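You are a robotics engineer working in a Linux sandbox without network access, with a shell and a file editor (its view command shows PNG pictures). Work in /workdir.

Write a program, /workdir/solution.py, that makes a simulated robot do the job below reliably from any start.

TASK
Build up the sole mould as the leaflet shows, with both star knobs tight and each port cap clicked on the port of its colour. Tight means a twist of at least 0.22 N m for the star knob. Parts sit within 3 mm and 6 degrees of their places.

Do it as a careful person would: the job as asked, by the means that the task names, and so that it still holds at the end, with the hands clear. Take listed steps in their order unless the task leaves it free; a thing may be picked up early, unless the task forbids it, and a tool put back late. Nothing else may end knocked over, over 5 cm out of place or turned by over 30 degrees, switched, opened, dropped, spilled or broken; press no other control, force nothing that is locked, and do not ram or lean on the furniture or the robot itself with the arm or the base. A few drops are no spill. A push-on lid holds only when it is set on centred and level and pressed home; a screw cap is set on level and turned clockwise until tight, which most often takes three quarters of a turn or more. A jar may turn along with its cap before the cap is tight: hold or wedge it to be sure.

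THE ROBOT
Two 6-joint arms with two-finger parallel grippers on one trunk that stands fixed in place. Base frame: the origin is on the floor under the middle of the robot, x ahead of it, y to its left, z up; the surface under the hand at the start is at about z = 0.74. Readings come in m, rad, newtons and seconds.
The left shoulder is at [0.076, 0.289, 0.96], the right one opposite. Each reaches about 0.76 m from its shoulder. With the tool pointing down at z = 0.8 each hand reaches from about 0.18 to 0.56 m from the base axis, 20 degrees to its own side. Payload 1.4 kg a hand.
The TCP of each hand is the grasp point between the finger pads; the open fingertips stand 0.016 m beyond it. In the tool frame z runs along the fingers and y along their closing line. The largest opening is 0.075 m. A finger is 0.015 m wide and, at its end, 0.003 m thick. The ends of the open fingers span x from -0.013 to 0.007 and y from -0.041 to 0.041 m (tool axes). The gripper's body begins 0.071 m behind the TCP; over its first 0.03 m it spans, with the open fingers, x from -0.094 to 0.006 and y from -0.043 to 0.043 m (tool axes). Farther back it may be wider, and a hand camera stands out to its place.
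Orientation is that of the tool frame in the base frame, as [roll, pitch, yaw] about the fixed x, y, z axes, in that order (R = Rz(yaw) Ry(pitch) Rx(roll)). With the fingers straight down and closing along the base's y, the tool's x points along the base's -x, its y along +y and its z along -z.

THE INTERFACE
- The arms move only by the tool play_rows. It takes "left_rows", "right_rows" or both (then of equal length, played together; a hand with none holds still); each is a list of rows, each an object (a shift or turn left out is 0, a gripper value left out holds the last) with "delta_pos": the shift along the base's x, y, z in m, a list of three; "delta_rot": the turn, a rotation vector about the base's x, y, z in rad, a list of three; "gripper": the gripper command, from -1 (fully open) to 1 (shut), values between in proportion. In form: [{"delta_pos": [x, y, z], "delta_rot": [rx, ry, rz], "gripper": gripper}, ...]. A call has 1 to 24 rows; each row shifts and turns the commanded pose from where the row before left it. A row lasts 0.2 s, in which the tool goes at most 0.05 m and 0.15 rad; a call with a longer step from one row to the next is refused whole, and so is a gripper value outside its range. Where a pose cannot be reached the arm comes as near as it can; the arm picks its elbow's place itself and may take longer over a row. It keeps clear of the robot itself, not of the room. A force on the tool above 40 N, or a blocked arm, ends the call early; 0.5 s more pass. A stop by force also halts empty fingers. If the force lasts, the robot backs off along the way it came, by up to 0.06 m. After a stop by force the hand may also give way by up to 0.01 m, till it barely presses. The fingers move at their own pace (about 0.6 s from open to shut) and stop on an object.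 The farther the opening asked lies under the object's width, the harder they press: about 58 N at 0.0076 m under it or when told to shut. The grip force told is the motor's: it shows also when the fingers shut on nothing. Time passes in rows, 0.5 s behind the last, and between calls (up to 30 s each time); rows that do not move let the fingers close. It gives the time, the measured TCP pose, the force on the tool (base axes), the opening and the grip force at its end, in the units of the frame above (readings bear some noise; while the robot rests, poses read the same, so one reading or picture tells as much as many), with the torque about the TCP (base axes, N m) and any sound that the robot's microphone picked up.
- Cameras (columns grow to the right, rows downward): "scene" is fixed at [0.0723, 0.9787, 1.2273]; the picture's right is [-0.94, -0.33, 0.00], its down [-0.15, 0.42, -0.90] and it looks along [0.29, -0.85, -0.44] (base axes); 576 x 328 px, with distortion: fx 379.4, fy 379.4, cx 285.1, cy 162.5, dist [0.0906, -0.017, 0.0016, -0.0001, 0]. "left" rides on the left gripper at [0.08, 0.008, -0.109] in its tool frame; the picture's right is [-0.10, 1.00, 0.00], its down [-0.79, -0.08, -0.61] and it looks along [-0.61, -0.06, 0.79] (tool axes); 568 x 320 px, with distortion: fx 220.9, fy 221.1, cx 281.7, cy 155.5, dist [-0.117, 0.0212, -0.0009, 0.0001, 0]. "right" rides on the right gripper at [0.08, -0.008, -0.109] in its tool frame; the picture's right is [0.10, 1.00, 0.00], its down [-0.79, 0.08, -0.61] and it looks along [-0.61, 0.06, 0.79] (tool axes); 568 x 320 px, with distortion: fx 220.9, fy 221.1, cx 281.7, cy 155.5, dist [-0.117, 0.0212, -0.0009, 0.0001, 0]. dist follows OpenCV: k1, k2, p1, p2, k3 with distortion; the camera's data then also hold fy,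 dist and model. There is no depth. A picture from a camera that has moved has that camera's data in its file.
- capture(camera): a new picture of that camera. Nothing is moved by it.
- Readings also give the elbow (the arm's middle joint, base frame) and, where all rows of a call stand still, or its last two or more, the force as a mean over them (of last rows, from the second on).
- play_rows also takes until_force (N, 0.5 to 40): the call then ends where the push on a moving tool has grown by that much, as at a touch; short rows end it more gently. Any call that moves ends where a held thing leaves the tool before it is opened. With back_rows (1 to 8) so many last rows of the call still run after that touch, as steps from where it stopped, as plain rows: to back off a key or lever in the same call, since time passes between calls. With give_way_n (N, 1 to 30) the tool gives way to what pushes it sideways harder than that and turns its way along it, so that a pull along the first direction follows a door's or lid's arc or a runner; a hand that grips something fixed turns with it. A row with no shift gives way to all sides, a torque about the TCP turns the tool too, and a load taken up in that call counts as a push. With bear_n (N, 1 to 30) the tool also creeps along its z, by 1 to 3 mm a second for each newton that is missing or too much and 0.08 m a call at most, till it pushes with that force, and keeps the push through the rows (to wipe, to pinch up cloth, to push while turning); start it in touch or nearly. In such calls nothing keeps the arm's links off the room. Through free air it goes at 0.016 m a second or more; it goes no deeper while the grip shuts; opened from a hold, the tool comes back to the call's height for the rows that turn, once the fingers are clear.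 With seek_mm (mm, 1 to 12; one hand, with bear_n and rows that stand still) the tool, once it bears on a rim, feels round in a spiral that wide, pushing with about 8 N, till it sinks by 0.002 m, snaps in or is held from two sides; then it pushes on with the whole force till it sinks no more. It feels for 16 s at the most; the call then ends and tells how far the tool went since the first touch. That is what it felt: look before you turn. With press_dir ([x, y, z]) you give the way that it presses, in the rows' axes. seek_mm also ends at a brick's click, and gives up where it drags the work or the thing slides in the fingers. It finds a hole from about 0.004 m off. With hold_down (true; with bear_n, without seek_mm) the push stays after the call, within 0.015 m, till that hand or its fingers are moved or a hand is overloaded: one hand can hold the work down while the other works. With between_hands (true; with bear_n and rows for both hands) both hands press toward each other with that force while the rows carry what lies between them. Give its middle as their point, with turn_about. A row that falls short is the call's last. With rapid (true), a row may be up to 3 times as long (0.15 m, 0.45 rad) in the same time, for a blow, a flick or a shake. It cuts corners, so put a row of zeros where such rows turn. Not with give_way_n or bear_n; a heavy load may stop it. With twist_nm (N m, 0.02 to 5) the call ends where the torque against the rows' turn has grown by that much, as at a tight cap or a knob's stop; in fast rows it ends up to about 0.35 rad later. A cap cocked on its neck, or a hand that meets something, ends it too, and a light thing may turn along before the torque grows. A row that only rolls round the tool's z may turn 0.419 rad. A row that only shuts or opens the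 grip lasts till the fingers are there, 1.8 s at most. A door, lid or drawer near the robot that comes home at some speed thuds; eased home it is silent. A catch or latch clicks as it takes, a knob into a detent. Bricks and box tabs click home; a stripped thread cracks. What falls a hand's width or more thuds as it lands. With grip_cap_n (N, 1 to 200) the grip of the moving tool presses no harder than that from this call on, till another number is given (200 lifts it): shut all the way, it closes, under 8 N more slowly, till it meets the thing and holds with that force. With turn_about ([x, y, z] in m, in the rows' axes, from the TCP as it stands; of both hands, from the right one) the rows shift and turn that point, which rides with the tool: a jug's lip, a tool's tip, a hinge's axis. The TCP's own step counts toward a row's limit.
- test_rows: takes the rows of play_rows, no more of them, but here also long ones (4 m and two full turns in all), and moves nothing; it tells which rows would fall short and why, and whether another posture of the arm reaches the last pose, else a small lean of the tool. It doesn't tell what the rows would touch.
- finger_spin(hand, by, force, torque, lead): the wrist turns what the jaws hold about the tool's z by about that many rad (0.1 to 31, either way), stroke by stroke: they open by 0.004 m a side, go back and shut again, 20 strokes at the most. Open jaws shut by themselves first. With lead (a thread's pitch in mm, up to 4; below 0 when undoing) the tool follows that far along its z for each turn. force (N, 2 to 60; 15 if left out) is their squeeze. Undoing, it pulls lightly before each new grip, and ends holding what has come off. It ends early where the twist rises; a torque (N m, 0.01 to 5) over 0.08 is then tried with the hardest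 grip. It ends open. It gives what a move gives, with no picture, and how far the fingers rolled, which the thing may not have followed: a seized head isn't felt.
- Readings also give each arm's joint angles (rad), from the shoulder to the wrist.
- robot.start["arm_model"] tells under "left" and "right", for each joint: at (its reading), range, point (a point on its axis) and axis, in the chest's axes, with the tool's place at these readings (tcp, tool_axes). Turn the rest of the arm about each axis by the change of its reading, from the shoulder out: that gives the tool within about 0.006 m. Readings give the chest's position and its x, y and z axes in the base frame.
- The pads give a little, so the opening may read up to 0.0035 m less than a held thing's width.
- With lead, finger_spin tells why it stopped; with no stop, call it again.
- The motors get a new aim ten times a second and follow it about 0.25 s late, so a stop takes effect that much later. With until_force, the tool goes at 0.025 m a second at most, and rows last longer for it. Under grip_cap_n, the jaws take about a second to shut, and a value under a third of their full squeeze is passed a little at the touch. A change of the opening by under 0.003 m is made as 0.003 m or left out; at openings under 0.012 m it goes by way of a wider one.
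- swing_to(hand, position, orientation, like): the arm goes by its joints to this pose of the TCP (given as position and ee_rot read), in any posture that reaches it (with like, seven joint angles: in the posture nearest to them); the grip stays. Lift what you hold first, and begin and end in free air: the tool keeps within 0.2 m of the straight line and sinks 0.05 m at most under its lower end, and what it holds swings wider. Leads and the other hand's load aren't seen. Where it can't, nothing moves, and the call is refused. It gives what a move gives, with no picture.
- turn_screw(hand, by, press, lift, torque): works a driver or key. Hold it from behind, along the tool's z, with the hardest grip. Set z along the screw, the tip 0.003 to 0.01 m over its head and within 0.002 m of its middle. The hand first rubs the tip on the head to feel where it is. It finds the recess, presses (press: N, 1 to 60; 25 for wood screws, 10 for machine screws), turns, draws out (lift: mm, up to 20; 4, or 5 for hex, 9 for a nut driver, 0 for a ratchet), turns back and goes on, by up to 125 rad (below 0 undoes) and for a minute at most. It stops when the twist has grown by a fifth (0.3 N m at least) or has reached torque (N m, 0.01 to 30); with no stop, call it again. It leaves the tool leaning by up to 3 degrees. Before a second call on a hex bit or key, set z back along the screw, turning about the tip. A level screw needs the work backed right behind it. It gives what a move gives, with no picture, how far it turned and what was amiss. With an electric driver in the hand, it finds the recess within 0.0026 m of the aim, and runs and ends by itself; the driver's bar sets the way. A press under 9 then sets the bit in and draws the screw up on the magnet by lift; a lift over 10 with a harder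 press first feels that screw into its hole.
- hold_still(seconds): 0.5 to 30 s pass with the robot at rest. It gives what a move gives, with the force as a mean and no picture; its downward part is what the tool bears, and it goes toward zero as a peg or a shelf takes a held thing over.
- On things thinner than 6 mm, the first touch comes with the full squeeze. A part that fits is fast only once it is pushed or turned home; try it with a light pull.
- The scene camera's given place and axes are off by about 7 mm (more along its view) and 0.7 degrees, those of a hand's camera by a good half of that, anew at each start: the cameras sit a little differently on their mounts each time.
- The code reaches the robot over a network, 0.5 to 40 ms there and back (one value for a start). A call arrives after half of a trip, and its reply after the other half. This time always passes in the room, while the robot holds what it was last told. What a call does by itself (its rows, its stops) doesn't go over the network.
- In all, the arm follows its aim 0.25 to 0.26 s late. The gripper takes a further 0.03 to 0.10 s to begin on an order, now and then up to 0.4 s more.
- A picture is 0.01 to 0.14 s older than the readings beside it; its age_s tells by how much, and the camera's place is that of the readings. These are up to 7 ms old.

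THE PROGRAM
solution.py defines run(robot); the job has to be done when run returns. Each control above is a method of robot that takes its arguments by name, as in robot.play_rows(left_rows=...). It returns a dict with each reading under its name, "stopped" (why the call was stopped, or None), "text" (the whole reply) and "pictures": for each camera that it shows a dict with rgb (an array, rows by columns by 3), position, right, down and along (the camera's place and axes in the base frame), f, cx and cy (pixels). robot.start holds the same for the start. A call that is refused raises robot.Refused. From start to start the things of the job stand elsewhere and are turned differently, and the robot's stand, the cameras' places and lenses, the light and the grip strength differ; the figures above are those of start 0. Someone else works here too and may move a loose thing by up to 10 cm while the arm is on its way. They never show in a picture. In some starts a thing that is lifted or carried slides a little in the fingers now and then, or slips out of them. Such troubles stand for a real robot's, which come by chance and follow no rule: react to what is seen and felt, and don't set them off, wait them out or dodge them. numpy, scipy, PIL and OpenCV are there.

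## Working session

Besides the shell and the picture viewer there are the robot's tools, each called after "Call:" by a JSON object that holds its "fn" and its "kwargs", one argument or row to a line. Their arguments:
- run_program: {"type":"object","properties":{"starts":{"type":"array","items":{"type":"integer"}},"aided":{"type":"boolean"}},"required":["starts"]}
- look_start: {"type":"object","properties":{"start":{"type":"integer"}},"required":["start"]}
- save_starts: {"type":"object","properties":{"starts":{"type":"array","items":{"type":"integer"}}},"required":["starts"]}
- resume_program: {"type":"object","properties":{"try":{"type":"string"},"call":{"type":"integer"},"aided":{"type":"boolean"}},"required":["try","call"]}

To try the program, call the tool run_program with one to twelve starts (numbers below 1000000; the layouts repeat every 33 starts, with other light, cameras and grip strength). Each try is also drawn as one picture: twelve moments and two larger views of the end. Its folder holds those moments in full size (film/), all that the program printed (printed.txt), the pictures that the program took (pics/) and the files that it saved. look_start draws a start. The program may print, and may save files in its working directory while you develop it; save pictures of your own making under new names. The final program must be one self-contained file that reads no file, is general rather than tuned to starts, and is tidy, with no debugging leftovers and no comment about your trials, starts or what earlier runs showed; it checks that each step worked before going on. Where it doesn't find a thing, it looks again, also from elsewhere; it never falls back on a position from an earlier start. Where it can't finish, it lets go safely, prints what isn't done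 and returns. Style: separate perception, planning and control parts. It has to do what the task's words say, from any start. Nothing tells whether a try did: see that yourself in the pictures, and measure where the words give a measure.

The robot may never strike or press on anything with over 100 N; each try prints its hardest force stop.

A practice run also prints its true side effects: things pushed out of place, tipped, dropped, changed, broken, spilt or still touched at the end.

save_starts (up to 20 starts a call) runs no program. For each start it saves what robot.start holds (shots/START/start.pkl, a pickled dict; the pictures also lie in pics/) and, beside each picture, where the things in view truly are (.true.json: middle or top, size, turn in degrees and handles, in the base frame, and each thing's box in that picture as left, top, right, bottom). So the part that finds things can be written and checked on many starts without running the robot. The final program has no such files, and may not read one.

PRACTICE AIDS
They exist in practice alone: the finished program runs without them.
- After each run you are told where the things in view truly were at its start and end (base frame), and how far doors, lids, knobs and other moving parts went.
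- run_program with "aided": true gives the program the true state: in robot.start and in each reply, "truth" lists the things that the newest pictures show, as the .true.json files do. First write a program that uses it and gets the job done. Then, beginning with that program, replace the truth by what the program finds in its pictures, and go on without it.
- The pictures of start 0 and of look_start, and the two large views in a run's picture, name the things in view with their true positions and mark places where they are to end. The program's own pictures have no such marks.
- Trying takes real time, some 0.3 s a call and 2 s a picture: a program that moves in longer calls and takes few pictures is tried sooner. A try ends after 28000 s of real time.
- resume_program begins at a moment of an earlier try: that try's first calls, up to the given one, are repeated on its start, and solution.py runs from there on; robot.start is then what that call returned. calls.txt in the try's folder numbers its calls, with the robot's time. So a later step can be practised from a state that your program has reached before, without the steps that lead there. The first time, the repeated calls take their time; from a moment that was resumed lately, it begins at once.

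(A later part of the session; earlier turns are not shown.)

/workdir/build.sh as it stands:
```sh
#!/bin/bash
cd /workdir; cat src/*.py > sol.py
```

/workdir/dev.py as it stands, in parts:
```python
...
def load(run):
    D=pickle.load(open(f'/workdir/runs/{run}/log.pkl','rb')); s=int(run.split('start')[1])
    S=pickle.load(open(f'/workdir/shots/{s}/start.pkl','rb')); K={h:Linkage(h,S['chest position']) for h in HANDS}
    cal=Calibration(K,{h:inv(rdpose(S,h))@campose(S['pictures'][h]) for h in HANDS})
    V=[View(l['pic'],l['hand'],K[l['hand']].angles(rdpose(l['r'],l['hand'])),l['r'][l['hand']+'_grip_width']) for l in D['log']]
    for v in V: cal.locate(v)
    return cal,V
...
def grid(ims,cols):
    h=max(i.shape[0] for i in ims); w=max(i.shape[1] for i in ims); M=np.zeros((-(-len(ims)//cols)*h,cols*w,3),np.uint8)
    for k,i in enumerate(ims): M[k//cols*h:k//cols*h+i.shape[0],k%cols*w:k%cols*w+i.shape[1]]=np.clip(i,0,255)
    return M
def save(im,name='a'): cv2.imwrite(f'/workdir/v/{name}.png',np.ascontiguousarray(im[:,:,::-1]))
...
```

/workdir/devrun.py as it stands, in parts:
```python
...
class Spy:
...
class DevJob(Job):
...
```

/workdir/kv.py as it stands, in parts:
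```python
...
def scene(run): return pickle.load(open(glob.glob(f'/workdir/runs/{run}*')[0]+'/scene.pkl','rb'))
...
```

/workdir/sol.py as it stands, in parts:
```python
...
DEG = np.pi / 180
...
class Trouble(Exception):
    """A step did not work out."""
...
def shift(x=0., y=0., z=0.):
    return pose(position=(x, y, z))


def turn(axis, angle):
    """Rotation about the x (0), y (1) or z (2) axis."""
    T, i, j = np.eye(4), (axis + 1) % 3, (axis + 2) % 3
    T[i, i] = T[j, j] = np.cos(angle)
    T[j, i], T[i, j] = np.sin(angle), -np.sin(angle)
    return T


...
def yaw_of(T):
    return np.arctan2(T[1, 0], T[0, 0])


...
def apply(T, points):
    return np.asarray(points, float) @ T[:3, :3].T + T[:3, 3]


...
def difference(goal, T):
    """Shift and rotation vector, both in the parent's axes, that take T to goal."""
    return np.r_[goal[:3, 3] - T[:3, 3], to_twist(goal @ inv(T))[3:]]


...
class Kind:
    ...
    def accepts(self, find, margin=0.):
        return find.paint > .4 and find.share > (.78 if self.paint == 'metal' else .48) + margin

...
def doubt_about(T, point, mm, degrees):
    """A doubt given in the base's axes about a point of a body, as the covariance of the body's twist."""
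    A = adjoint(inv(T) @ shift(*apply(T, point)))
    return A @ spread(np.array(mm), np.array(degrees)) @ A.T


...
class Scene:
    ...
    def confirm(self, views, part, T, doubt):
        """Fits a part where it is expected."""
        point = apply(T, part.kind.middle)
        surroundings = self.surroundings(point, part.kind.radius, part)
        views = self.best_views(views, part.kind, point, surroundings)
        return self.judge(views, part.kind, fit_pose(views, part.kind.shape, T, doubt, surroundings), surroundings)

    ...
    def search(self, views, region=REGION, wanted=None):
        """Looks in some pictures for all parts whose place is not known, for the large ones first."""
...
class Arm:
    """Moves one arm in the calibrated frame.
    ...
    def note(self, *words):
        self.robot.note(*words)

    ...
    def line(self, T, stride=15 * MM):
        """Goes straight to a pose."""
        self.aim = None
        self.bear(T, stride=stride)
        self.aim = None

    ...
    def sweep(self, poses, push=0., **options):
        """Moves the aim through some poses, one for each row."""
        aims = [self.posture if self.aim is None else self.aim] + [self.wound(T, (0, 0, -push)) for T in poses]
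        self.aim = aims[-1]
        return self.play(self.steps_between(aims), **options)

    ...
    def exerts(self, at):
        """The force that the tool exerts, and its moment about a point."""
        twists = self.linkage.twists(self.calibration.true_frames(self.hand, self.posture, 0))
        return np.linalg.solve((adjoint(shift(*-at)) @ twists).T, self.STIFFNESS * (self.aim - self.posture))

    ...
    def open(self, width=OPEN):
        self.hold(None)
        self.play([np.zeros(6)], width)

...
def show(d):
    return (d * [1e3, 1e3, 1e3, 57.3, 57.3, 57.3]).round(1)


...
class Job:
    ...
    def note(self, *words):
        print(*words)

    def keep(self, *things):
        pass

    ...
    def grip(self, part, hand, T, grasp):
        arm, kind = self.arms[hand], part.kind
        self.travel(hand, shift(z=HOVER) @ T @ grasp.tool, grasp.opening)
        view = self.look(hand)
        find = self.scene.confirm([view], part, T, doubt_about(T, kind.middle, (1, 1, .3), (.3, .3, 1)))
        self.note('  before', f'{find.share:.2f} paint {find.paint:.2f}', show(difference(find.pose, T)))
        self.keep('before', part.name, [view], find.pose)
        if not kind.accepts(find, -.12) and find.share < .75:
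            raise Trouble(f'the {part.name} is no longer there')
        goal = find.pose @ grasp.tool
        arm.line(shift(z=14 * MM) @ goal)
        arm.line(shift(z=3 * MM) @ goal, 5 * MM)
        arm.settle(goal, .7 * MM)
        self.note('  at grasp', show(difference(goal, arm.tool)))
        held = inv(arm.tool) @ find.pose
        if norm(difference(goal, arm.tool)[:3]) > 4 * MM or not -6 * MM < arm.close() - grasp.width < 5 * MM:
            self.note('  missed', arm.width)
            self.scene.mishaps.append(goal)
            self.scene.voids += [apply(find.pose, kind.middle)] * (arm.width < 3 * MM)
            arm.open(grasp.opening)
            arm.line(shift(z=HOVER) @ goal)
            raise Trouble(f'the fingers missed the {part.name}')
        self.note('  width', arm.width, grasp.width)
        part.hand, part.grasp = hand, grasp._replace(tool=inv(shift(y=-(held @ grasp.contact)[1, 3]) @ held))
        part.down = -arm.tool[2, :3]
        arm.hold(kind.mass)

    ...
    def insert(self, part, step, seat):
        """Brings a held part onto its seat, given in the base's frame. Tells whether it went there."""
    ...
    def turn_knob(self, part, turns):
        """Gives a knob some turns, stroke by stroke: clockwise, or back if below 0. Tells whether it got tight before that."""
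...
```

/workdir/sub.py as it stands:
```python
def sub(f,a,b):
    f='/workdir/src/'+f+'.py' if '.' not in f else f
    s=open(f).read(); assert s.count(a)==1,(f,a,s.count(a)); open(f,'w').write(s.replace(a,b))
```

```bash
cd /workdir && python - <<'E'
from sub import sub
sub('h_job','''        find = self.scene.confirm([view], part, T, doubt_about(T, kind.middle, (1, 1, .3), (.3, .3, 1)))
        self.note('  before', f'{find.share:.2f} paint {find.paint:.2f}', show(difference(find.pose, T)))
        self.keep('before', part.name, [view], find.pose)
        if not kind.accepts(find, -.12) and find.share < .75:
            raise Trouble(f'the {part.name} is no longer there')
''','''        for height_doubt in (.3, 1.5):
            find = self.scene.confirm([view], part, T, doubt_about(T, kind.middle, (1, 1, height_doubt), (.3, .3, 1)))
            self.note('  before', f'{find.share:.2f} paint {find.paint:.2f}', show(difference(find.pose, T)))
            self.keep('before', part.name, [view], find.pose)
            if kind.accepts(find, -.12) or find.share > .75:
                break
        else:
            self.scene.mishaps.append(T @ grasp.tool)
            raise Trouble(f'the {part.name} is no longer there')
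''')
E
./build.sh; ls runs/036_start47/ runs/036_start47/pics | head -60; ls runs/036_start47/pics | wc -l; grep -n "" runs/036_start47/log.txt | sed -n 430,474p | cut -c1-120; grep -n "capture" runs/036_start47/calls.txt | awk -F: '{print $2}' | sed -n '/^ *1[01]/p' | cut -c1-60 | tail -22
```

```text
runs/036_start47/:
calls.txt
film
film.png
kept.pkl
log.txt
pics
printed.txt
scene.pkl
snap1247.pkl
snap135.pkl
snap177.pkl
snap251.pkl
snap296.pkl
snap340.pkl
snap394.pkl
snap443.pkl
snap494.pkl
snap501.pkl
snap555.pkl
snap627.pkl
snap712.pkl
snap795.pkl
snap853.pkl
snap904.pkl
snap949.pkl
snap95.pkl
solution.py
texts.txt

runs/036_start47/pics:
000_left.json
000_left.png
000_right.json
000_right.png
000_scene.json
000_scene.png
004_left.json
004_left.png
008_left.json
008_left.png
012_left.json
012_left.png
016_left.json
016_left.png
019_left.json
019_left.png
022_left.json
022_left.png
027_left.json
027_left.png
030_left.json
030_left.png
035_left.json
035_left.png
038_left.json
038_left.png
043_left.json
043_left.png
046_left.json
566
430:[986]     lower 4 N [ 1.6  0.5  5.9  0.1 -0.4  0. ] -7.8
431:[989]     pull -0.0768333471320437 3.5432022110181074 [-7.0, -1.1, -4.8]
432:[990]   fitted True 5.9
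433:[994]   TRUE knob [112.8   0.6  60. ] z [47. 72.] tilt 0 yaw 74.0
434:[994]   TRUE knob [-112.8   -0.6   60. ] z [47. 72.] tilt 0 yaw -65.0
435:[1001]   stroke 185 False 0.0326 0.05
436:[1009]   stroke 185 False 0.0325 0.08
437:[1018]   stroke 185 False 0.0322 0.06
438:[1027]   stroke 186 False 0.0319 0.05
439:[1033]   stroke 185 False 0.0322 0.05
440:[1041]   stroke 185 False 0.0325 0.08
441:[1048]   stroke 185 False 0.0326 0.08
442:[1057]   stroke 185 False 0.0324 0.1
443:[1066]   stroke 138 False 0.0322 -0.02
444:[1069] knob False 2.4
445:[1078]   stroke 186 False 0.0324 -0.08
446:[1087]   stroke 185 False 0.0326 0.04
447:[1094]   stroke 185 False 0.0324 0.07
448:[1101]   stroke 185 False 0.0322 0.01
449:[1110]   stroke 185 False 0.0319 0.04
450:[1119]   stroke 186 False 0.0322 0.04
451:[1127]   stroke 185 False 0.0323 0.05
452:[1136]   stroke 185 False 0.0326 0.07
453:[1144]   stroke 186 False 0.0326 0.04
454:[1152]   stroke 185 False 0.0323 0.08
455:[1161]   stroke 185 False 0.0319 -0.03
456:[1170]   stroke 129 True 0.0319 0.02
457:[1173] knob True 0.5
458:[1177]       waited 2
459:[1182]   stroke 99 False 0.0318 -0.06
460:[1194]   stroke 185 False 0.0326 0.05
461:[1203]   stroke 185 False 0.0325 0.08
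462:[1212]   stroke 125 True 0.0322 -0.02
463:[1215] knob True 0.7
464:[1222]   stroke 58 True 0.032 0.06
465:[1225] knob True 0.6
466:[1233]   stroke 3 True 0.0319 -0.14
467:[1236] knob True 0.6
468:[1244]   stroke 2 True 0.032 -0.08
469:[1247] knob True 0.6
470:[1247] snap
471:[1247] STEP 11 sprue t 1638.9
472:[1252]   on seat 2 0.12 paint 0.00 ends 0.0 height -0.1
473:[1259]   on seat 4 0.06 paint 0.00 ends 0.0 height 0.2
474:[1267]   inspect sprue ['0.10'] paint 0.00 ends 0.0 lean 0 [ 0.4 -0.1  0.1]
11 8.2 s capture
101 113.0 s capture
105 116.4 s capture
113 123.8 s capture
117 134.3 s capture
1073 1350.1 s capture
1178 1545.7 s capture
1188 1559.8 s capture
```

```bash
cd /workdir && ls runs/036_start47/pics/*.png | sed 's/.*\///' | sort -n | tail -75 | tr '\n' ' '; echo; cat runs/036_start47/pics/046_left.json | head -c 700; echo; awk '/capture/ && $1>940 && $1<1270' runs/036_start47/calls.txt | cut -c1-60; awk '/capture/{n++} END{print n}' runs/036_start47/calls.txt
```

```text
1311_left.png 1314_left.png 1318_left.png 1322_left.png 1326_left.png 1329_left.png 1332_left.png 1336_left.png 1340_left.png 1344_left.png 1347_left.png 1351_left.png 1355_left.png 1359_left.png 1363_left.png 1366_left.png 1370_left.png 1374_left.png 1377_left.png 1380_left.png 1384_left.png 1388_left.png 1391_left.png 1394_left.png 1399_left.png 1402_left.png 1406_right.png 1409_right.png 1412_right.png 1416_right.png 1420_right.png 1424_right.png 1428_right.png 1432_right.png 1436_right.png 1440_right.png 1443_right.png 1446_right.png 1449_right.png 1453_right.png 1456_right.png 1460_right.png 1464_right.png 1467_right.png 1472_right.png 1475_right.png 1479_right.png 1484_right.png 1487_right.png 1490_right.png 1494_right.png 1497_right.png 1501_right.png 1506_right.png 1510_right.png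 1514_right.png 1518_right.png 1522_right.png 1525_right.png 1530_right.png 1535_right.png 1540_right.png 1545_right.png 1550_right.png 1553_right.png 1557_right.png 1560_right.png 1564_right.png 1568_right.png 1572_right.png 1576_right.png 1580_right.png 1585_right.png 1589_right.png 1593_right.png 
{"position": [0.4028, 0.487, 1.0313], "right": [0.9683, 0.2496, -0.0075], "down": [0.2129, -0.8093, 0.5474], "along": [0.1307, -0.5317, -0.8368], "f": 220.9, "cx": 281.7, "cy": 155.5, "fy": 221.1, "dist": [-0.117, 0.0212, -0.0009, 0.0001, 0], "model": "radial", "age_s": 0.029}
949 1149.9 s capture
954 1154.2 s capture
957 1158.9 s capture
962 1168.8 s capture
971 1176.8 s capture
975 1181.4 s capture
978 1183.6 s capture
994 1201.0 s capture
997 1206.1 s capture
1073 1350.1 s capture
1178 1545.7 s capture
1188 1559.8 s capture
1218 1609.2 s capture
1229 1622.0 s capture
1239 1631.0 s capture
1249 1639.6 s capture
1252 1643.9 s capture
1256 1649.6 s capture
1259 1654.2 s capture
1263 1656.9 s capture
1267 1661.0 s capture
280
```

```bash
cd /workdir && cat > pv.py <<'E'
"""pv.py RUN calls... : pictures of those capture calls"""
from dev import *
import sys,re,os
d=glob.glob('/workdir/runs/'+sys.argv[1])[0]
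caps=[int(l.split()[0]) for l in open(d+'/calls.txt') if 'capture' in l]
pics=sorted([f for f in glob.glob(d+'/pics/*.png') if not os.path.basename(f).startswith('000')],key=lambda f:int(os.path.basename(f).split('_')[0]))
print(len(caps),len(pics)); ims=[]
for n in sys.argv[2:]:
    f=pics[caps.index(int(n))]; im=cv2.imread(f)[:,:,::-1].copy(); cv2.putText(im,n+' '+os.path.basename(f),(2,14),0,.5,(255,255,0),1); ims.append(im)
save(grid(ims,3 if len(ims)>4 else 2))
E
python pv.py 036_start47 997 1073 1178 1188 1218 1229
```

```text
280 280
```

View /workdir/v/a.png

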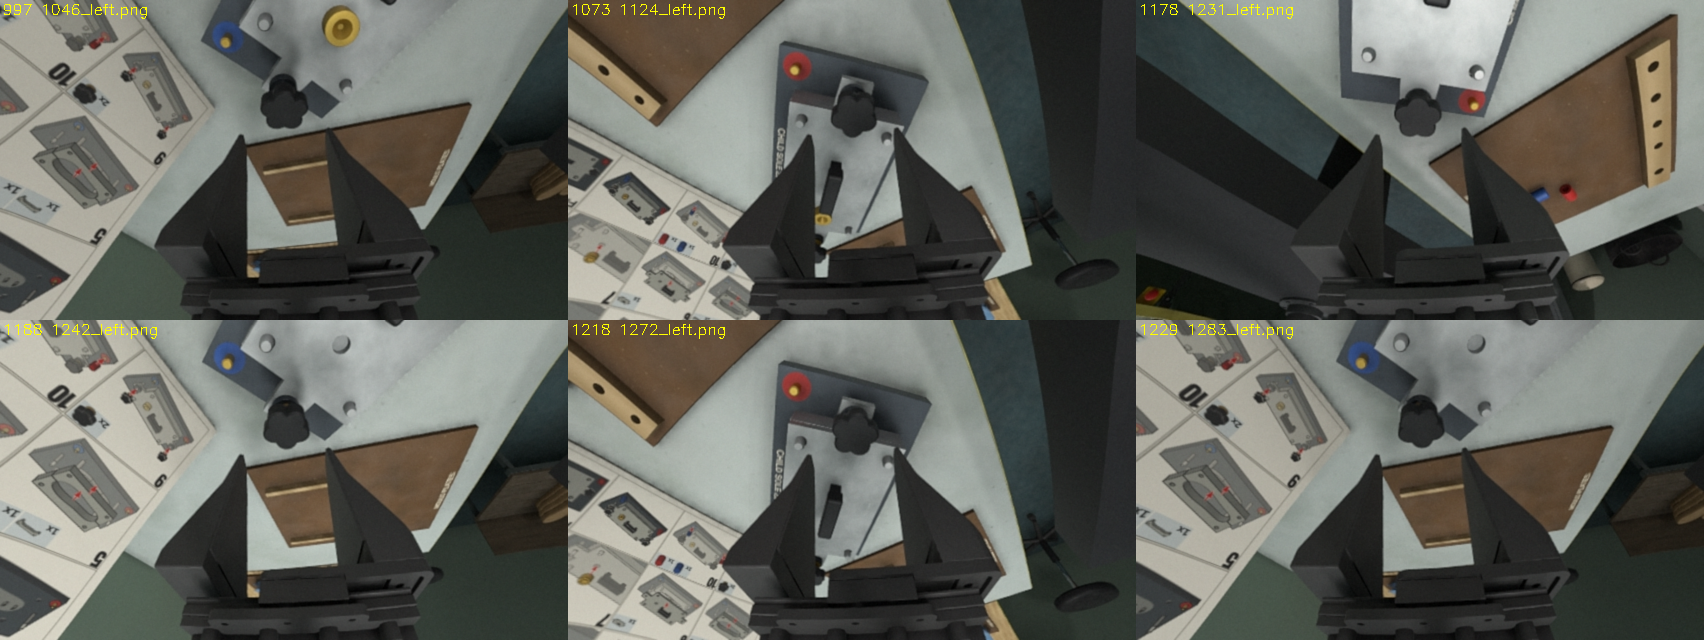

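```bash
cd /workdir && sed -n 1160,1190p runs/036_start47/calls.txt | cut -c1-150; awk '$1>=1160 && $1<=1186' runs/036_start47/texts.txt | cut -c1-330
```

```text
1160 1516.6 s play_rows
1161 1522.0 s play_rows
1162 1522.8 s play_rows
1163 1523.7 s play_rows
1164 1529.0 s play_rows
1165 1529.7 s play_rows
1166 1530.5 s play_rows
1167 1531.2 s play_rows
1168 1531.9 s play_rows
1169 1532.8 s play_rows
1170 1538.3 s play_rows
1171 1539.0 s play_rows
1172 1539.9 s play_rows
1173 1541.2 s play_rows
1174 1543.5 s play_rows
1175 1544.2 s play_rows
1176 1545.0 s play_rows
1177 1545.7 s play_rows
1178 1545.7 s capture
1179 1546.8 s play_rows
1180 1547.6 s play_rows
1181 1549.0 s play_rows
1182 1552.5 s play_rows
1183 1553.4 s play_rows
1184 1554.4 s play_rows
1185 1555.7 s play_rows
1186 1559.1 s play_rows
1187 1559.8 s play_rows
1188 1559.8 s capture
1189 1560.9 s play_rows
1190 1561.7 s play_rows
1160 play_rows [('left_rows', 1), ('grip_cap_n', 60)] None F[-0.9, 0.4, -0.6] M[0.01, -0.04, 0.01] w0.032 | 
1161 play_rows [('left_rows', 24), ('twist_nm', 0.5)] None F[-1.1, 2.8, 0.3] M[-0.16, -0.01, -0.03] w0.0319 | 
1162 play_rows [('left_rows', 1)] None F[-0.9, 1.6, 0.1] M[-0.08, -0.02, 0.04] w0.0319 | 
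1163 play_rows [('left_rows', 1)] None F[-0.8, 1.4, 0.5] M[0.01, 0.01, -0.02] w0.0518 | 
1164 play_rows [('left_rows', 24)] None F[1.5, -1.1, -0.9] M[-0.04, 0.03, -0.05] w0.0518 | 
1165 play_rows [('left_rows', 1)] None F[1.4, -0.8, -0.7] M[0.02, 0.01, -0.05] w0.0518 | 
1166 play_rows [('left_rows', 1)] None F[-3.9, 2.7, 0.4] M[-0.06, -0.03, -0.03] w0.0518 | 
1167 play_rows [('left_rows', 1)] None F[0.9, 0.2, 0.2] M[-0.03, 0.03, -0.01] w0.0518 | 
1168 play_rows [('left_rows', 1)] None F[-1.3, 0.4, 0.8] M[-0.05, 0.0, 0.01] w0.0518 | 
1169 play_rows [('left_rows', 1), ('grip_cap_n', 60)] None F[-0.6, 0.8, 0.0] M[0.04, 0.17, -0.05] w0.0322 | 
1170 play_rows [('left_rows', 24), ('twist_nm', 0.5)] stopped in row 18 (left hand): the torque grew by the amount asked; the commanded pose is now the measured one F[-0.1, 2.1, -1.2] M[-0.17, 0.36, 0.02] w0.0319 | stopped in row 18 (left hand): the torque grew by the amount asked; the commanded pose is now the measured one
1171 play_rows [('left_rows', 1)] None F[0.0, 0.0, -0.2] M[-0.09, 0.25, -0.03] w0.0319 | 
1172 play_rows [('left_rows', 1)] None F[-0.8, 0.6, 0.2] M[-0.02, -0.01, 0.01] w0.0518 | 
1173 play_rows [('left_rows', 4)] None F[0.1, 1.3, -1.1] M[0.01, -0.03, -0.02] w0.0518 | 
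1174 play_rows [('left_rows', 8)] None F[0.8, -0.5, 0.8] M[0.03, 0.06, -0.05] w0.0518 | 
1175 play_rows [('left_rows', 1)] None F[2.2, -2.4, -0.2] M[0.0, 0.0, 0.05] w0.0518 | 
1176 play_rows [('left_rows', 1)] None F[0.8, -0.9, 0.5] M[0.01, 0.02, 0.0] w0.0518 | 
1177 play_rows [('left_rows', 1)] None F[0.0, -0.1, -0.2] M[0.0, 0.05, 0.01] w0.0518 | 
1179 play_rows [('left_rows', 3)] None F[-0.4, 0.7, 0.9] M[0.01, 0.07, 0.0] w0.0518 | 
1180 play_rows [('left_rows', 1)] None F[0.4, 0.1, 1.3] M[-0.03, -0.03, 0.0] w0.0518 | 
1181 play_rows [('left_rows', 1), ('grip_cap_n', 60)] None F[-1.2, 0.8, 0.1] M[-0.24, -0.44, -0.06] w0.0322 | 
1182 play_rows [('left_rows', 13), ('twist_nm', 1.0)] None F[2.8, -0.3, 3.0] M[-0.17, 0.19, -0.06] w0.0318 | 
1183 play_rows [('left_rows', 2)] None F[0.3, 0.0, 1.1] M[0.18, 0.04, 0.01] w0.0318 | 
1184 play_rows [('left_rows', 1)] None F[0.8, -0.2, 1.2] M[0.0, 0.02, 0.0] w0.0518 | 
1185 play_rows [('left_rows', 4)] None F[-0.3, 0.2, -1.5] M[-0.05, -0.02, -0.01] w0.0518 | 
1186 play_rows [('left_rows', 14)] None F[-6.3, 1.0, 0.2] M[0.01, 0.0, -0.06] w0.0518 | 
```

```bash
cd /workdir && cat > ex1.py <<'E'
from devrun import *
def state(r,tag):
    tr=r.capture(camera='scene')['truth']; tr=tr['things'] if isinstance(tr,dict) else tr
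    out=[]
    for t in tr:
        if t['name'] in('sprue bush','core plate','star knob','clamp collar','mould base'): out.append(f"{t['name'].split()[-1]} {np.round(np.array(t['centre'])*1e3,1).tolist()} t{t['tilt']} y{t['yaw']}")
    print(tag,'; '.join(out))
def curve(robot,hand='left',steps=60,da=.05,limit=.8):
    sc=pickle.load(open('/workdir/runs/036_start47/snap949.pkl','rb'))['scene']
    spy=Spy(robot); spy.note=lambda *a:None
    arm=Arm(spy,hand,sc.calibration); state(spy,'start')
    T0=arm.tool; c=apply(sc.base,(-.113,0,0)); y0=yaw_of(T0)
    for k in range(1,steps):
        T=shift(*c)@turn(2,-k*da)@shift(*-c)@T0
        arm.sweep([T,T,T],1.)
        m=arm.reply[hand+'_moment'][2]; ex=arm.exerts(c)[5]
        if k>30 or k%10==0: print(k,round(k*da/DEG),'turned',round(((y0-yaw_of(arm.tool)+1)%(2*np.pi)-1)/DEG,1),'M',m,'ex',round(ex,2))
        if abs(m)>.1 or k%10==0: state(spy,'   ')
        if abs(m)>limit: break
    state(spy,'end')
E
cat > solution.py <<'E'
import sys; sys.path.insert(0,'/workdir')
from ex1 import *
def run(robot): curve(robot)
E
```

```text
(no output)
```

Call:
{"fn": "resume_program", "kwargs": {
  "try": "runs/036_start47",
  "call": 1169,
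  "aided": true
}}

```text
start 47: the program ran to its end; ended at 1596 s after 91 calls; force stops 0; side effects: md knob1 is still touched; picture: runs/037_start47/film.png
truly, at the start (base frame, m): mould base middle [0.397, 0.203, 0.775], turned 41.0 degrees; outer side ring middle [0.294, 0.513, 0.76], turned -88.0 degrees; inner side ring middle [0.377, 0.516, 0.76], turned -88.0 degrees; core plate middle [0.483, 0.52, 0.774], turned -88.0 degrees; heel insert middle [0.284, 0.008, 0.754], turned 174.0 degrees; waist insert middle [0.272, -0.094, 0.754], turned 2.0 degrees; toe insert middle [0.356, -0.205, 0.754], turned -4.0 degrees; vent plug middle [0.378, -0.028, 0.755], turned 5.0 degrees; guide pin middle [0.513, -0.005, 0.777], turned -92.0 degrees; guide pin middle [0.511, -0.047, 0.777], turned -92.0 degrees; guide pin middle [0.51, -0.089, 0.777], turned -92.0 degrees; guide pin middle [0.508, -0.131, 0.777], turned -92.0 degrees; sprue bush middle [0.575, -0.13, 0.751], turned -116.0 degrees; clamp collar middle [0.332, -0.073, 0.752], turned -84.0 degrees; clamp collar middle [0.287, -0.175, 0.752], turned 34.0 degrees; star knob middle [0.437, -0.03, 0.76], turned 159.0 degrees
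truly, at the end (base frame, m): mould base middle [0.397, 0.203, 0.775], turned 40.0 degrees; outer side ring middle [0.415, 0.182, 0.774], turned 41.0 degrees; inner side ring middle [0.379, 0.224, 0.774], turned 40.0 degrees; core plate middle [0.396, 0.203, 0.801], turned 41.0 degrees; heel insert middle [0.358, 0.169, 0.768], turned 41.0 degrees; waist insert middle [0.395, 0.201, 0.768], turned 40.0 degrees; toe insert middle [0.434, 0.235, 0.768], turned 41.0 degrees; vent plug middle [0.395, 0.201, 0.769], turned -167.0 degrees; guide pin middle [0.431, 0.287, 0.775], turned -16.0 degrees; guide pin middle [0.364, 0.119, 0.775], turned -83.0 degrees; sprue bush middle [0.555, 0.133, 0.751], turned -72.0 degrees; clamp collar middle [0.484, 0.276, 0.8], turned 120.0 degrees; clamp collar middle [0.312, 0.129, 0.798], turned -49.0 degrees; star knob middle [0.483, 0.276, 0.816], turned -66.0 degrees; star knob middle [0.311, 0.13, 0.814], turned -46.0 degrees; red port cap middle [0.38, -0.14, 0.757], turned -176.0 degrees
t0 y120.0; collar [312.0, 129.0, 798.0] t0 y-49.0; knob [483.0, 276.0, 816.0] t0 y-66.0
49 140 turned 136.0 M 0.54 ex -0.84
    base [397.0, 203.0, 775.0] t0 y40.0; plate [396.0, 203.0, 801.0] t0 y41.0; bush [555.0, 133.0, 751.0] t180 y-72.0; collar [484.0, 276.0, 800.0] t0 y120.0; collar [312.0, 129.0, 798.0] t0 y-49.0; knob [483.0, 276.0, 816.0] t0 y-66.0
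50 143 turned 138.4 M 0.49 ex -0.96
    base [397.0, 203.0, 775.0] t0 y40.0; plate [396.0, 203.0, 801.0] t0 y41.0; bush [555.0, 133.0, 751.0] t180 y-72.0; collar [484.0, 276.0, 800.0] t0 y120.0; collar [312.0, 129.0, 798.0] t0 y-49.0; knob [483.0, 276.0, 816.0] t0 y-66.0
51 146 turned 141.3 M 0.53 ex -0.98
    base [397.0, 203.0, 775.0] t0 y40.0; plate [396.0, 203.0, 801.0] t0 y41.0; bush [555.0, 133.0, 751.0] t180 y-72.0; collar [484.0, 276.0, 800.0] t0 y120.0; collar [312.0, 129.0, 798.0] t0 y-49.0; knob [483.0, 276.0, 816.0] t0 y-66.0
52 149 turned 143.9 M 0.54 ex -1.01
    base [397.0, 203.0, 775.0] t0 y40.0; plate [396.0, 203.0, 801.0] t0 y41.0; bush [555.0, 133.0, 751.0] t180 y-72.0; collar [484.0, 276.0, 800.0] t0 y120.0; collar [312.0, 129.0, 798.0] t0 y-49.0; knob [483.0, 276.0, 816.0] t0 y-66.0
53 152 turned 146.7 M 0.53 ex -1.02
    base [397.0, 203.0, 775.0] t0 y40.0; plate [396.0, 203.0, 801.0] t0 y41.0; bush [555.0, 133.0, 751.0] t180 y-72.0; collar [484.0, 276.0, 800.0] t0 y120.0; collar [312.0, 129.0, 798.0] t0 y-49.0; knob [483.0, 276.0, 816.0] t0 y-66.0
54 155 turned 149.2 M 0.57 ex -1.14
    base [397.0, 203.0, 775.0] t0 y40.0; plate [396.0, 203.0, 801.0] t0 y41.0; bush [555.0, 133.0, 751.0] t180 y-72.0; collar [484.0, 276.0, 800.0] t0 y120.0; collar [312.0, 129.0, 798.0] t0 y-49.0; knob [483.0, 276.0, 816.0] t0 y-66.0
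55 158 turned 152.0 M 0.56 ex -0.98
    base [397.0, 203.0, 775.0] t0 y40.0; plate [396.0, 203.0, 801.0] t0 y41.0; bush [555.0, 133.0, 751.0] t180 y-72.0; collar [484.0, 276.0, 800.0] t0 y120.0; collar [312.0, 129.0, 798.0] t0 y-49.0; knob [483.0, 276.0, 816.0] t0 y-66.0
56 160 turned 154.6 M 0.85 ex -1.07
    base [397.0, 203.0, 775.0] t0 y40.0; plate [396.0, 203.0, 801.0] t0 y41.0; bush [555.0, 133.0, 751.0] t180 y-72.0; collar [484.0, 276.0, 800.0] t0 y120.0; collar [312.0, 129.0, 798.0] t0 y-49.0; knob [483.0, 276.0, 816.0] t0 y-66.0
end base [397.0, 203.0, 775.0] t0 y40.0; plate [396.0, 203.0, 801.0] t0 y41.0; bush [555.0, 133.0, 751.0] t180 y-72.0; collar [484.0, 276.0, 800.0] t0 y120.0; collar [312.0, 129.0, 798.0] t0 y-49.0; knob [483.0, 276.0, 816.0] t0 y-66.0
```

```bash
cd /workdir && python - <<'E'
import re
for l in open('runs/037_start47/printed.txt'):
    if 'base' in l:
        m=re.findall(r'(bush|plate) (\[.*?\]) t(\d+)',l); print('     ',m)
    else: print(l.strip())
E
```

```text
      [('plate', '[396.0, 203.0, 800.0]', '0'), ('bush', '[434.0, 235.0, 797.0]', '0')]
10 29 turned 27.7 M 0.03 ex -0.22
      [('plate', '[396.0, 203.0, 800.0]', '0'), ('bush', '[434.0, 235.0, 797.0]', '0')]
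20 57 turned 56.0 M 0.01 ex -0.21
      [('plate', '[396.0, 203.0, 801.0]', '0'), ('bush', '[434.0, 235.0, 797.0]', '0')]
      [('plate', '[396.0, 203.0, 801.0]', '0'), ('bush', '[434.0, 235.0, 797.0]', '0')]
      [('plate', '[396.0, 203.0, 801.0]', '0'), ('bush', '[581.0, 156.0, 760.0]', '97')]
      [('plate', '[396.0, 203.0, 801.0]', '0'), ('bush', '[555.0, 133.0, 751.0]', '180')]
      [('plate', '[396.0, 203.0, 801.0]', '0'), ('bush', '[555.0, 133.0, 751.0]', '180')]
      [('plate', '[396.0, 203.0, 801.0]', '0'), ('bush', '[555.0, 133.0, 751.0]', '180')]
      [('plate', '[396.0, 203.0, 801.0]', '0'), ('bush', '[555.0, 133.0, 751.0]', '180')]
      [('plate', '[396.0, 203.0, 801.0]', '0'), ('bush', '[555.0, 133.0, 751.0]', '180')]
30 86 turned 84.0 M 0.15 ex -0.33
      [('plate', '[396.0, 203.0, 801.0]', '0'), ('bush', '[555.0, 133.0, 751.0]', '180')]
31 89 turned 87.0 M 0.09 ex -0.29
32 92 turned 89.9 M 0.11 ex -0.28
      [('plate', '[396.0, 203.0, 801.0]', '0'), ('bush', '[555.0, 133.0, 751.0]', '180')]
33 95 turned 92.6 M 0.06 ex -0.3
34 97 turned 95.4 M 0.09 ex -0.31
35 100 turned 98.5 M 0.11 ex -0.29
      [('plate', '[396.0, 203.0, 801.0]', '0'), ('bush', '[555.0, 133.0, 751.0]', '180')]
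36 103 turned 101.0 M 0.13 ex -0.34
      [('plate', '[396.0, 203.0, 801.0]', '0'), ('bush', '[555.0, 133.0, 751.0]', '180')]
37 106 turned 103.8 M 0.12 ex -0.36
      [('plate', '[396.0, 203.0, 801.0]', '0'), ('bush', '[555.0, 133.0, 751.0]', '180')]
38 109 turned 106.6 M 0.15 ex -0.38
      [('plate', '[396.0, 203.0, 801.0]', '0'), ('bush', '[555.0, 133.0, 751.0]', '180')]
39 112 turned 109.3 M 0.16 ex -0.42
      [('plate', '[396.0, 203.0, 801.0]', '0'), ('bush', '[555.0, 133.0, 751.0]', '180')]
40 115 turned 112.1 M 0.15 ex -0.43
      [('plate', '[396.0, 203.0, 801.0]', '0'), ('bush', '[555.0, 133.0, 751.0]', '180')]
41 117 turned 114.8 M 0.21 ex -0.45
      [('plate', '[396.0, 203.0, 801.0]', '0'), ('bush', '[555.0, 133.0, 751.0]', '180')]
42 120 turned 117.6 M 0.23 ex -0.52
      [('plate', '[396.0, 203.0, 801.0]', '0'), ('bush', '[555.0, 133.0, 751.0]', '180')]
43 123 turned 120.1 M 0.23 ex -0.57
      [('plate', '[396.0, 203.0, 801.0]', '0'), ('bush', '[555.0, 133.0, 751.0]', '180')]
44 126 turned 122.7 M 0.31 ex -0.62
      [('plate', '[396.0, 203.0, 801.0]', '0'), ('bush', '[555.0, 133.0, 751.0]', '180')]
45 129 turned 125.6 M 0.35 ex -0.64
      [('plate', '[396.0, 203.0, 801.0]', '0'), ('bush', '[555.0, 133.0, 751.0]', '180')]
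46 132 turned 128.3 M 0.34 ex -0.64
      [('plate', '[396.0, 203.0, 801.0]', '0'), ('bush', '[555.0, 133.0, 751.0]', '180')]
47 135 turned 130.7 M 0.37 ex -0.72
      [('plate', '[396.0, 203.0, 801.0]', '0'), ('bush', '[555.0, 133.0, 751.0]', '180')]
48 138 turned 133.4 M 0.39 ex -0.76
      [('plate', '[396.0, 203.0, 801.0]', '0'), ('bush', '[555.0, 133.0, 751.0]', '180')]
49 140 turned 136.0 M 0.54 ex -0.84
      [('plate', '[396.0, 203.0, 801.0]', '0'), ('bush', '[555.0, 133.0, 751.0]', '180')]
50 143 turned 138.4 M 0.49 ex -0.96
      [('plate', '[396.0, 203.0, 801.0]', '0'), ('bush', '[555.0, 133.0, 751.0]', '180')]
51 146 turned 141.3 M 0.53 ex -0.98
      [('plate', '[396.0, 203.0, 801.0]', '0'), ('bush', '[555.0, 133.0, 751.0]', '180')]
52 149 turned 143.9 M 0.54 ex -1.01
      [('plate', '[396.0, 203.0, 801.0]', '0'), ('bush', '[555.0, 133.0, 751.0]', '180')]
53 152 turned 146.7 M 0.53 ex -1.02
      [('plate', '[396.0, 203.0, 801.0]', '0'), ('bush', '[555.0, 133.0, 751.0]', '180')]
54 155 turned 149.2 M 0.57 ex -1.14
      [('plate', '[396.0, 203.0, 801.0]', '0'), ('bush', '[555.0, 133.0, 751.0]', '180')]
55 158 turned 152.0 M 0.56 ex -0.98
      [('plate', '[396.0, 203.0, 801.0]', '0'), ('bush', '[555.0, 133.0, 751.0]', '180')]
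56 160 turned 154.6 M 0.85 ex -1.07
      [('plate', '[396.0, 203.0, 801.0]', '0'), ('bush', '[555.0, 133.0, 751.0]', '180')]
      [('plate', '[396.0, 203.0, 801.0]', '0'), ('bush', '[555.0, 133.0, 751.0]', '180')]
```

```bash
cd /workdir && head -11 runs/037_start47/printed.txt | sed 's/base \[[^;]*;//; s/\.0//g' | cut -c1-220; python - <<'E'
import glob,re
for d in sorted(glob.glob('/workdir/runs/036*')):
    L=[l for l in open(d+'/log.txt')]; seg=[]; cur=0; fit=[]; st=None
    for l in L:
        if ' STEP ' in l: st=int(l.split()[2])
        if 'fitted True' in l and st in(14,15): fit.append(l.split()[-1])
        if ' stroke ' in l: cur+=int(l.split()[2]); last=l.split()[3]
        if re.search(r'\] knob (True|False)',l): seg.append(cur); cur=0
    print(d[-7:],fit,seg)
E
```

```text
start  plate [396, 203, 800] t0 y40; bush [434, 235, 797] t0 y13; collar [484, 277, 798] t1 y123; collar [311, 129, 798] t0 y-48; knob [483, 276, 816] t0 y-66
10 29 turned 27.7 M 03 ex -0.22
     plate [396, 203, 800] t0 y40; bush [434, 235, 797] t0 y13; collar [484, 277, 798] t1 y123; collar [311, 129, 798] t0 y-48; knob [483, 276, 816] t0 y-66
20 57 turned 56 M 01 ex -0.21
     plate [396, 203, 801] t0 y40; bush [434, 235, 797] t0 y13; collar [484, 277, 798] t1 y123; collar [311, 129, 798] t0 y-48; knob [483, 276, 816] t0 y-66
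     plate [396, 203, 801] t0 y40; bush [434, 235, 797] t0 y13; collar [484, 277, 798] t1 y123; collar [311, 129, 798] t0 y-48; knob [483, 276, 816] t0 y-66
     plate [396, 203, 801] t0 y40; bush [581, 156, 760] t97 y-57; collar [484, 276, 798] t1 y120; collar [312, 129, 798] t0 y-49; knob [483, 276, 816] t0 y-66
     plate [396, 203, 801] t0 y40; bush [555, 133, 751] t180 y-72; collar [484, 276, 798] t0 y120; collar [312, 129, 798] t0 y-49; knob [483, 276, 816] t0 y-66
     plate [396, 203, 801] t0 y40; bush [555, 133, 751] t180 y-72; collar [484, 276, 798] t0 y120; collar [312, 129, 798] t0 y-49; knob [483, 276, 816] t0 y-66
     plate [396, 203, 801] t0 y40; bush [555, 133, 751] t180 y-72; collar [484, 276, 798] t0 y120; collar [312, 129, 798] t0 y-49; knob [483, 276, 816] t0 y-66
     plate [396, 203, 801] t0 y40; bush [555, 133, 751] t180 y-72; collar [484, 276, 799] t0 y120; collar [312, 129, 798] t0 y-49; knob [483, 276, 816] t0 y-66
start36 ['6.2', '4.1'] [1622, 2158, 602, 52, 2, 4]
start37 ['6.1', '5.9'] [1621, 1994, 475, 101, 5, 3]
start38 ['8.3', '6.2'] [1624, 2167, 606, 46, 1, 5]
start40 ['5.4', '6.3'] [1626, 2166, 590, 48, 2, 4]
start41 ['6.7', '7.1'] [1622, 2157, 601, 53, 3, 3]
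start42 ['5.9', '5.5'] [1621, 2164, 595, 44, 4, 4]
start43 ['6.6', '6.8'] [1626, 2162, 472, 63, 4, 10]
start44 ['5.6', '6.0'] [1624, 2166, 476, 66, 3, 4]
start45 ['6.6', '6.1'] [1626, 2161, 475, 67, 3, 9]
start46 ['6.3', '6.1'] [1625, 1995, 613, 213, 1, 4]
start47 ['7.2', '5.9'] [1619, 2167, 594, 58, 3, 2]
start68 ['4.7', '6.9'] [1621, 2154, 595, 53, 2, 3]
```

```bash
cd /workdir && cat >> ex1.py <<'E'
def brief(r,tag):
    tr=r.capture(camera='scene')['truth']; tr=tr['things'] if isinstance(tr,dict) else tr
    print(tag,'; '.join(f"{t['name'].split()[-1]} {int(round(t['centre'][2]*1e3))} t{t['tilt']} y{t['yaw']:.0f}"+(f" {t['centre'][:2]}" if 'bush' in t['name'] else '') for t in tr if t['name'] in('sprue bush','core plate','clamp collar')))
def job47(robot,h1=.95,h2=2.4):
    job=DevJob(robot,('036_start47',1247)); sc=job.scene
    for p in sc.parts:
        if p.name=='sprue': p.seat=STEPS[11].seat
    kn=sorted([p for p in sc.parts if p.name=='knob'],key=lambda p:p.seat[0,3])
    kn[0].seat=shift(z=h1*MM)@STEPS[14].seat; kn[1].seat=shift(z=h2*MM)@STEPS[15].seat
    arm=job.arms['left']; arm.open(.052); arm.line(shift(z=HOVER)@arm.tool,10*MM); job.working='left'
    return job,kn
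E
cat > solution.py <<'E'
import sys; sys.path.insert(0,'/workdir')
from ex1 import *
def run(robot):
    job,(a,b)=job47(robot); brief(job.spy,'start')
    print(job.turn_knob(b,1.03)); brief(job.spy,'toe +1')
    for k in range(3):
        t=job.turn_knob(a,.5); brief(job.spy,f'heel {t}')
        t=job.turn_knob(b,.5); brief(job.spy,f'toe {t}')
E
```

```text
(no output)
```

Call:
{"fn": "resume_program", "kwargs": {
  "try": "runs/036_start47",
  "call": 1169,
  "aided": true
}}

```text
start 47: the program ran to its end; ended at 1650 s after 112 calls; force stops 0; side effects: none; picture: runs/038_start47/film.png
truly, at the start (base frame, m): mould base middle [0.397, 0.203, 0.775], turned 41.0 degrees; outer side ring middle [0.294, 0.513, 0.76], turned -88.0 degrees; inner side ring middle [0.377, 0.516, 0.76], turned -88.0 degrees; core plate middle [0.483, 0.52, 0.774], turned -88.0 degrees; heel insert middle [0.284, 0.008, 0.754], turned 174.0 degrees; waist insert middle [0.272, -0.094, 0.754], turned 2.0 degrees; toe insert middle [0.356, -0.205, 0.754], turned -4.0 degrees; vent plug middle [0.378, -0.028, 0.755], turned 5.0 degrees; guide pin middle [0.513, -0.005, 0.777], turned -92.0 degrees; guide pin middle [0.511, -0.047, 0.777], turned -92.0 degrees; guide pin middle [0.51, -0.089, 0.777], turned -92.0 degrees; guide pin middle [0.508, -0.131, 0.777], turned -92.0 degrees; sprue bush middle [0.575, -0.13, 0.751], turned -116.0 degrees; clamp collar middle [0.332, -0.073, 0.752], turned -84.0 degrees; clamp collar middle [0.287, -0.175, 0.752], turned 34.0 degrees; star knob middle [0.437, -0.03, 0.76], turned 159.0 degrees
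truly, at the end (base frame, m): mould base middle [0.397, 0.203, 0.775], turned 40.0 degrees; outer side ring middle [0.415, 0.182, 0.774], turned 40.0 degrees; inner side ring middle [0.379, 0.224, 0.774], turned 40.0 degrees; core plate middle [0.396, 0.203, 0.801], turned 40.0 degrees; guide pin middle [0.431, 0.287, 0.775], turned -16.0 degrees; guide pin middle [0.485, 0.223, 0.775], turned -38.0 degrees; guide pin middle [0.364, 0.119, 0.775], turned -83.0 degrees; sprue bush middle [0.434, 0.235, 0.797], turned 13.0 degrees; clamp collar middle [0.484, 0.277, 0.798], turned 123.0 degrees; clamp collar middle [0.311, 0.129, 0.798], turned -48.0 degrees; star knob middle [0.483, 0.276, 0.815], turned -86.0 degrees; star knob middle [0.311, 0.13, 0.814], turned 2.0 degrees; red port cap middle [0.38, -0.14, 0.757], turned -176.0 degrees; blue port cap middle [0.342, -0.113, 0.757], turned 94.0 degrees; mould leaflet middle [0.708, 0.13, 0.873], turned -79.0 degrees; mould plate board middle [0.403, 0.517, 0.75], turned -88.0 degrees
start plate 800 t0 y40; bush 797 t0 y13 [0.434, 0.235]; collar 798 t1 y123; collar 798 t0 y-48
False
toe +1 plate 800 t0 y40; bush 797 t0 y13 [0.434, 0.235]; collar 798 t0 y123; collar 798 t0 y-48
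heel True plate 801 t0 y40; bush 797 t0 y13 [0.434, 0.235]; collar 798 t0 y123; collar 798 t0 y-48
toe True plate 801 t0 y40; bush 797 t0 y13 [0.434, 0.235]; collar 798 t0 y123; collar 798 t0 y-48
heel True plate 801 t0 y40; bush 797 t0 y13 [0.434, 0.235]; collar 798 t0 y123; collar 798 t0 y-48
toe True plate 801 t0 y40; bush 797 t0 y13 [0.434, 0.235]; collar 798 t0 y123; collar 798 t0 y-48
heel True plate 801 t0 y40; bush 797 t0 y13 [0.434, 0.235]; collar 798 t0 y123; collar 798 t0 y-48
toe True plate 801 t0 y40; bush 797 t0 y13 [0.434, 0.235]; collar 798 t0 y123; collar 798 t0 y-48
```

```bash
cd /workdir && cat runs/038*/printed.txt; grep stroke runs/038*/log.txt
```

```text
start plate 800 t0 y40; bush 797 t0 y13 [0.434, 0.235]; collar 798 t1 y123; collar 798 t0 y-48
False
toe +1 plate 800 t0 y40; bush 797 t0 y13 [0.434, 0.235]; collar 798 t0 y123; collar 798 t0 y-48
heel True plate 801 t0 y40; bush 797 t0 y13 [0.434, 0.235]; collar 798 t0 y123; collar 798 t0 y-48
toe True plate 801 t0 y40; bush 797 t0 y13 [0.434, 0.235]; collar 798 t0 y123; collar 798 t0 y-48
heel True plate 801 t0 y40; bush 797 t0 y13 [0.434, 0.235]; collar 798 t0 y123; collar 798 t0 y-48
toe True plate 801 t0 y40; bush 797 t0 y13 [0.434, 0.235]; collar 798 t0 y123; collar 798 t0 y-48
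heel True plate 801 t0 y40; bush 797 t0 y13 [0.434, 0.235]; collar 798 t0 y123; collar 798 t0 y-48
toe True plate 801 t0 y40; bush 797 t0 y13 [0.434, 0.235]; collar 798 t0 y123; collar 798 t0 y-48
[1260]   stroke 186 False 0.033 0.13
[1268]   stroke 183 False 0.0324 0.41
[1277]   stroke 4 False 0.0322 0.61
[1289]   stroke 101 True 0.0319 -0.08
[1302]   stroke 3 True 0.0322 -0.1
[1314]   stroke 12 True 0.0318 -0.07
[1328]   stroke 3 True 0.0319 -0.22
[1341]   stroke 13 True 0.0318 -0.1
[1355]   stroke 4 True 0.0319 -0.19
```

```bash
cd /workdir && sed -i "s/in('sprue bush','core plate','clamp collar')))/in('sprue bush','core plate','clamp collar','star knob')))/" ex1.py && cat > solution.py <<'E'
import sys; sys.path.insert(0,'/workdir')
from ex1 import *
def run(robot):
    job,(a,b)=job47(robot); brief(job.spy,'start')
    t=job.turn_knob(a,.5); brief(job.spy,f'heel {t}')
    t=job.turn_knob(a,-.27); brief(job.spy,f'ease {t}')
    for k in range(7):
        t=job.turn_knob(b,.24); brief(job.spy,f'toe {t}')
    for k in range(2):
        t=job.turn_knob(a,.5); brief(job.spy,f'heel {t}')
        t=job.turn_knob(b,.5); brief(job.spy,f'toe {t}')
E
```

```text
(no output)
```

Call:
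{"fn": "resume_program", "kwargs": {
  "try": "runs/036_start47",
  "call": 1169,
  "aided": true
}}

```text
start 47: the program ran to its end; ended at 1705 s after 175 calls; force stops 0; side effects: md sprue on the floor; picture: runs/039_start47/film.png
truly, at the start (base frame, m): mould base middle [0.397, 0.203, 0.775], turned 41.0 degrees; outer side ring middle [0.294, 0.513, 0.76], turned -88.0 degrees; inner side ring middle [0.377, 0.516, 0.76], turned -88.0 degrees; core plate middle [0.483, 0.52, 0.774], turned -88.0 degrees; heel insert middle [0.284, 0.008, 0.754], turned 174.0 degrees; waist insert middle [0.272, -0.094, 0.754], turned 2.0 degrees; toe insert middle [0.356, -0.205, 0.754], turned -4.0 degrees; vent plug middle [0.378, -0.028, 0.755], turned 5.0 degrees; guide pin middle [0.513, -0.005, 0.777], turned -92.0 degrees; guide pin middle [0.511, -0.047, 0.777], turned -92.0 degrees; guide pin middle [0.51, -0.089, 0.777], turned -92.0 degrees; guide pin middle [0.508, -0.131, 0.777], turned -92.0 degrees; sprue bush middle [0.575, -0.13, 0.751], turned -116.0 degrees; clamp collar middle [0.332, -0.073, 0.752], turned -84.0 degrees; clamp collar middle [0.287, -0.175, 0.752], turned 34.0 degrees; star knob middle [0.437, -0.03, 0.76], turned 159.0 degrees
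truly, at the end (base frame, m): mould base middle [0.398, 0.203, 0.775], turned 41.0 degrees; outer side ring middle [0.416, 0.182, 0.774], turned 41.0 degrees; inner side ring middle [0.38, 0.224, 0.774], turned 40.0 degrees; core plate middle [0.397, 0.204, 0.801], turned 41.0 degrees; guide pin middle [0.431, 0.287, 0.775], turned -15.0 degrees; guide pin middle [0.486, 0.223, 0.775], turned -37.0 degrees; guide pin middle [0.364, 0.119, 0.775], turned -82.0 degrees; clamp collar middle [0.484, 0.276, 0.798], turned 123.0 degrees; clamp collar middle [0.312, 0.13, 0.798], turned -49.0 degrees; star knob middle [0.483, 0.277, 0.815], turned -86.0 degrees; star knob middle [0.312, 0.13, 0.814], turned 3.0 degrees; red port cap middle [0.38, -0.14, 0.757], turned -176.0 degrees; blue port cap middle [0.342, -0.113, 0.757], turned 94.0 degrees; mould leaflet middle [0.708, 0.13, 0.873], turned -79.0 degrees; mould plate board middle [0.403, 0.517, 0.75], turned -88.0 degrees; mould parts board middle [0.394, -0.1, 0.751], turned -92.0 degrees
start plate 800 t0 y40; bush 797 t0 y13 [0.434, 0.235]; collar 798 t1 y123; collar 798 t0 y-48; knob 816 t0 y-66; knob 815 t0 y102
heel True plate 801 t0 y41; bush 11 t180 y-108 [0.089, 0.521]; collar 800 t0 y123; collar 798 t0 y-49; knob 816 t0 y-66; knob 814 t0 y-22
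ease False plate 800 t0 y41; collar 798 t1 y123; collar 798 t0 y-49; knob 816 t0 y-66; knob 815 t0 y80
toe False plate 800 t0 y41; collar 798 t1 y123; collar 798 t0 y-49; knob 816 t0 y-158; knob 815 t0 y80
toe False plate 800 t0 y41; collar 798 t1 y123; collar 798 t0 y-49; knob 815 t0 y110; knob 815 t0 y80
toe False plate 800 t0 y41; collar 798 t1 y123; collar 798 t0 y-49; knob 815 t0 y17; knob 815 t0 y80
toe False plate 800 t0 y41; collar 798 t0 y123; collar 798 t0 y-49; knob 815 t0 y-73; knob 815 t0 y80
toe True plate 800 t0 y41; collar 798 t0 y123; collar 798 t0 y-49; knob 815 t0 y-83; knob 815 t0 y80
toe True plate 800 t0 y41; collar 798 t0 y123; collar 798 t0 y-49; knob 815 t0 y-85; knob 815 t0 y80
toe True plate 800 t0 y41; collar 798 t0 y123; collar 798 t0 y-49; knob 815 t0 y-86; knob 815 t0 y80
heel True plate 801 t0 y41; collar 798 t0 y123; collar 798 t0 y-49; knob 815 t0 y-86; knob 814 t0 y4
toe True plate 801 t0 y41; collar 798 t0 y123; collar 798 t0 y-49; knob 815 t0 y-86; knob 814 t0 y4
heel True plate 801 t0 y41; collar 798 t0 y123; collar 798 t0 y-49; knob 815 t0 y-86; knob 814 t0 y3
toe True plate 801 t0 y41; collar 798 t0 y123; collar 798 t0 y-49; knob 815 t0 y-86; knob 814 t0 y3
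```

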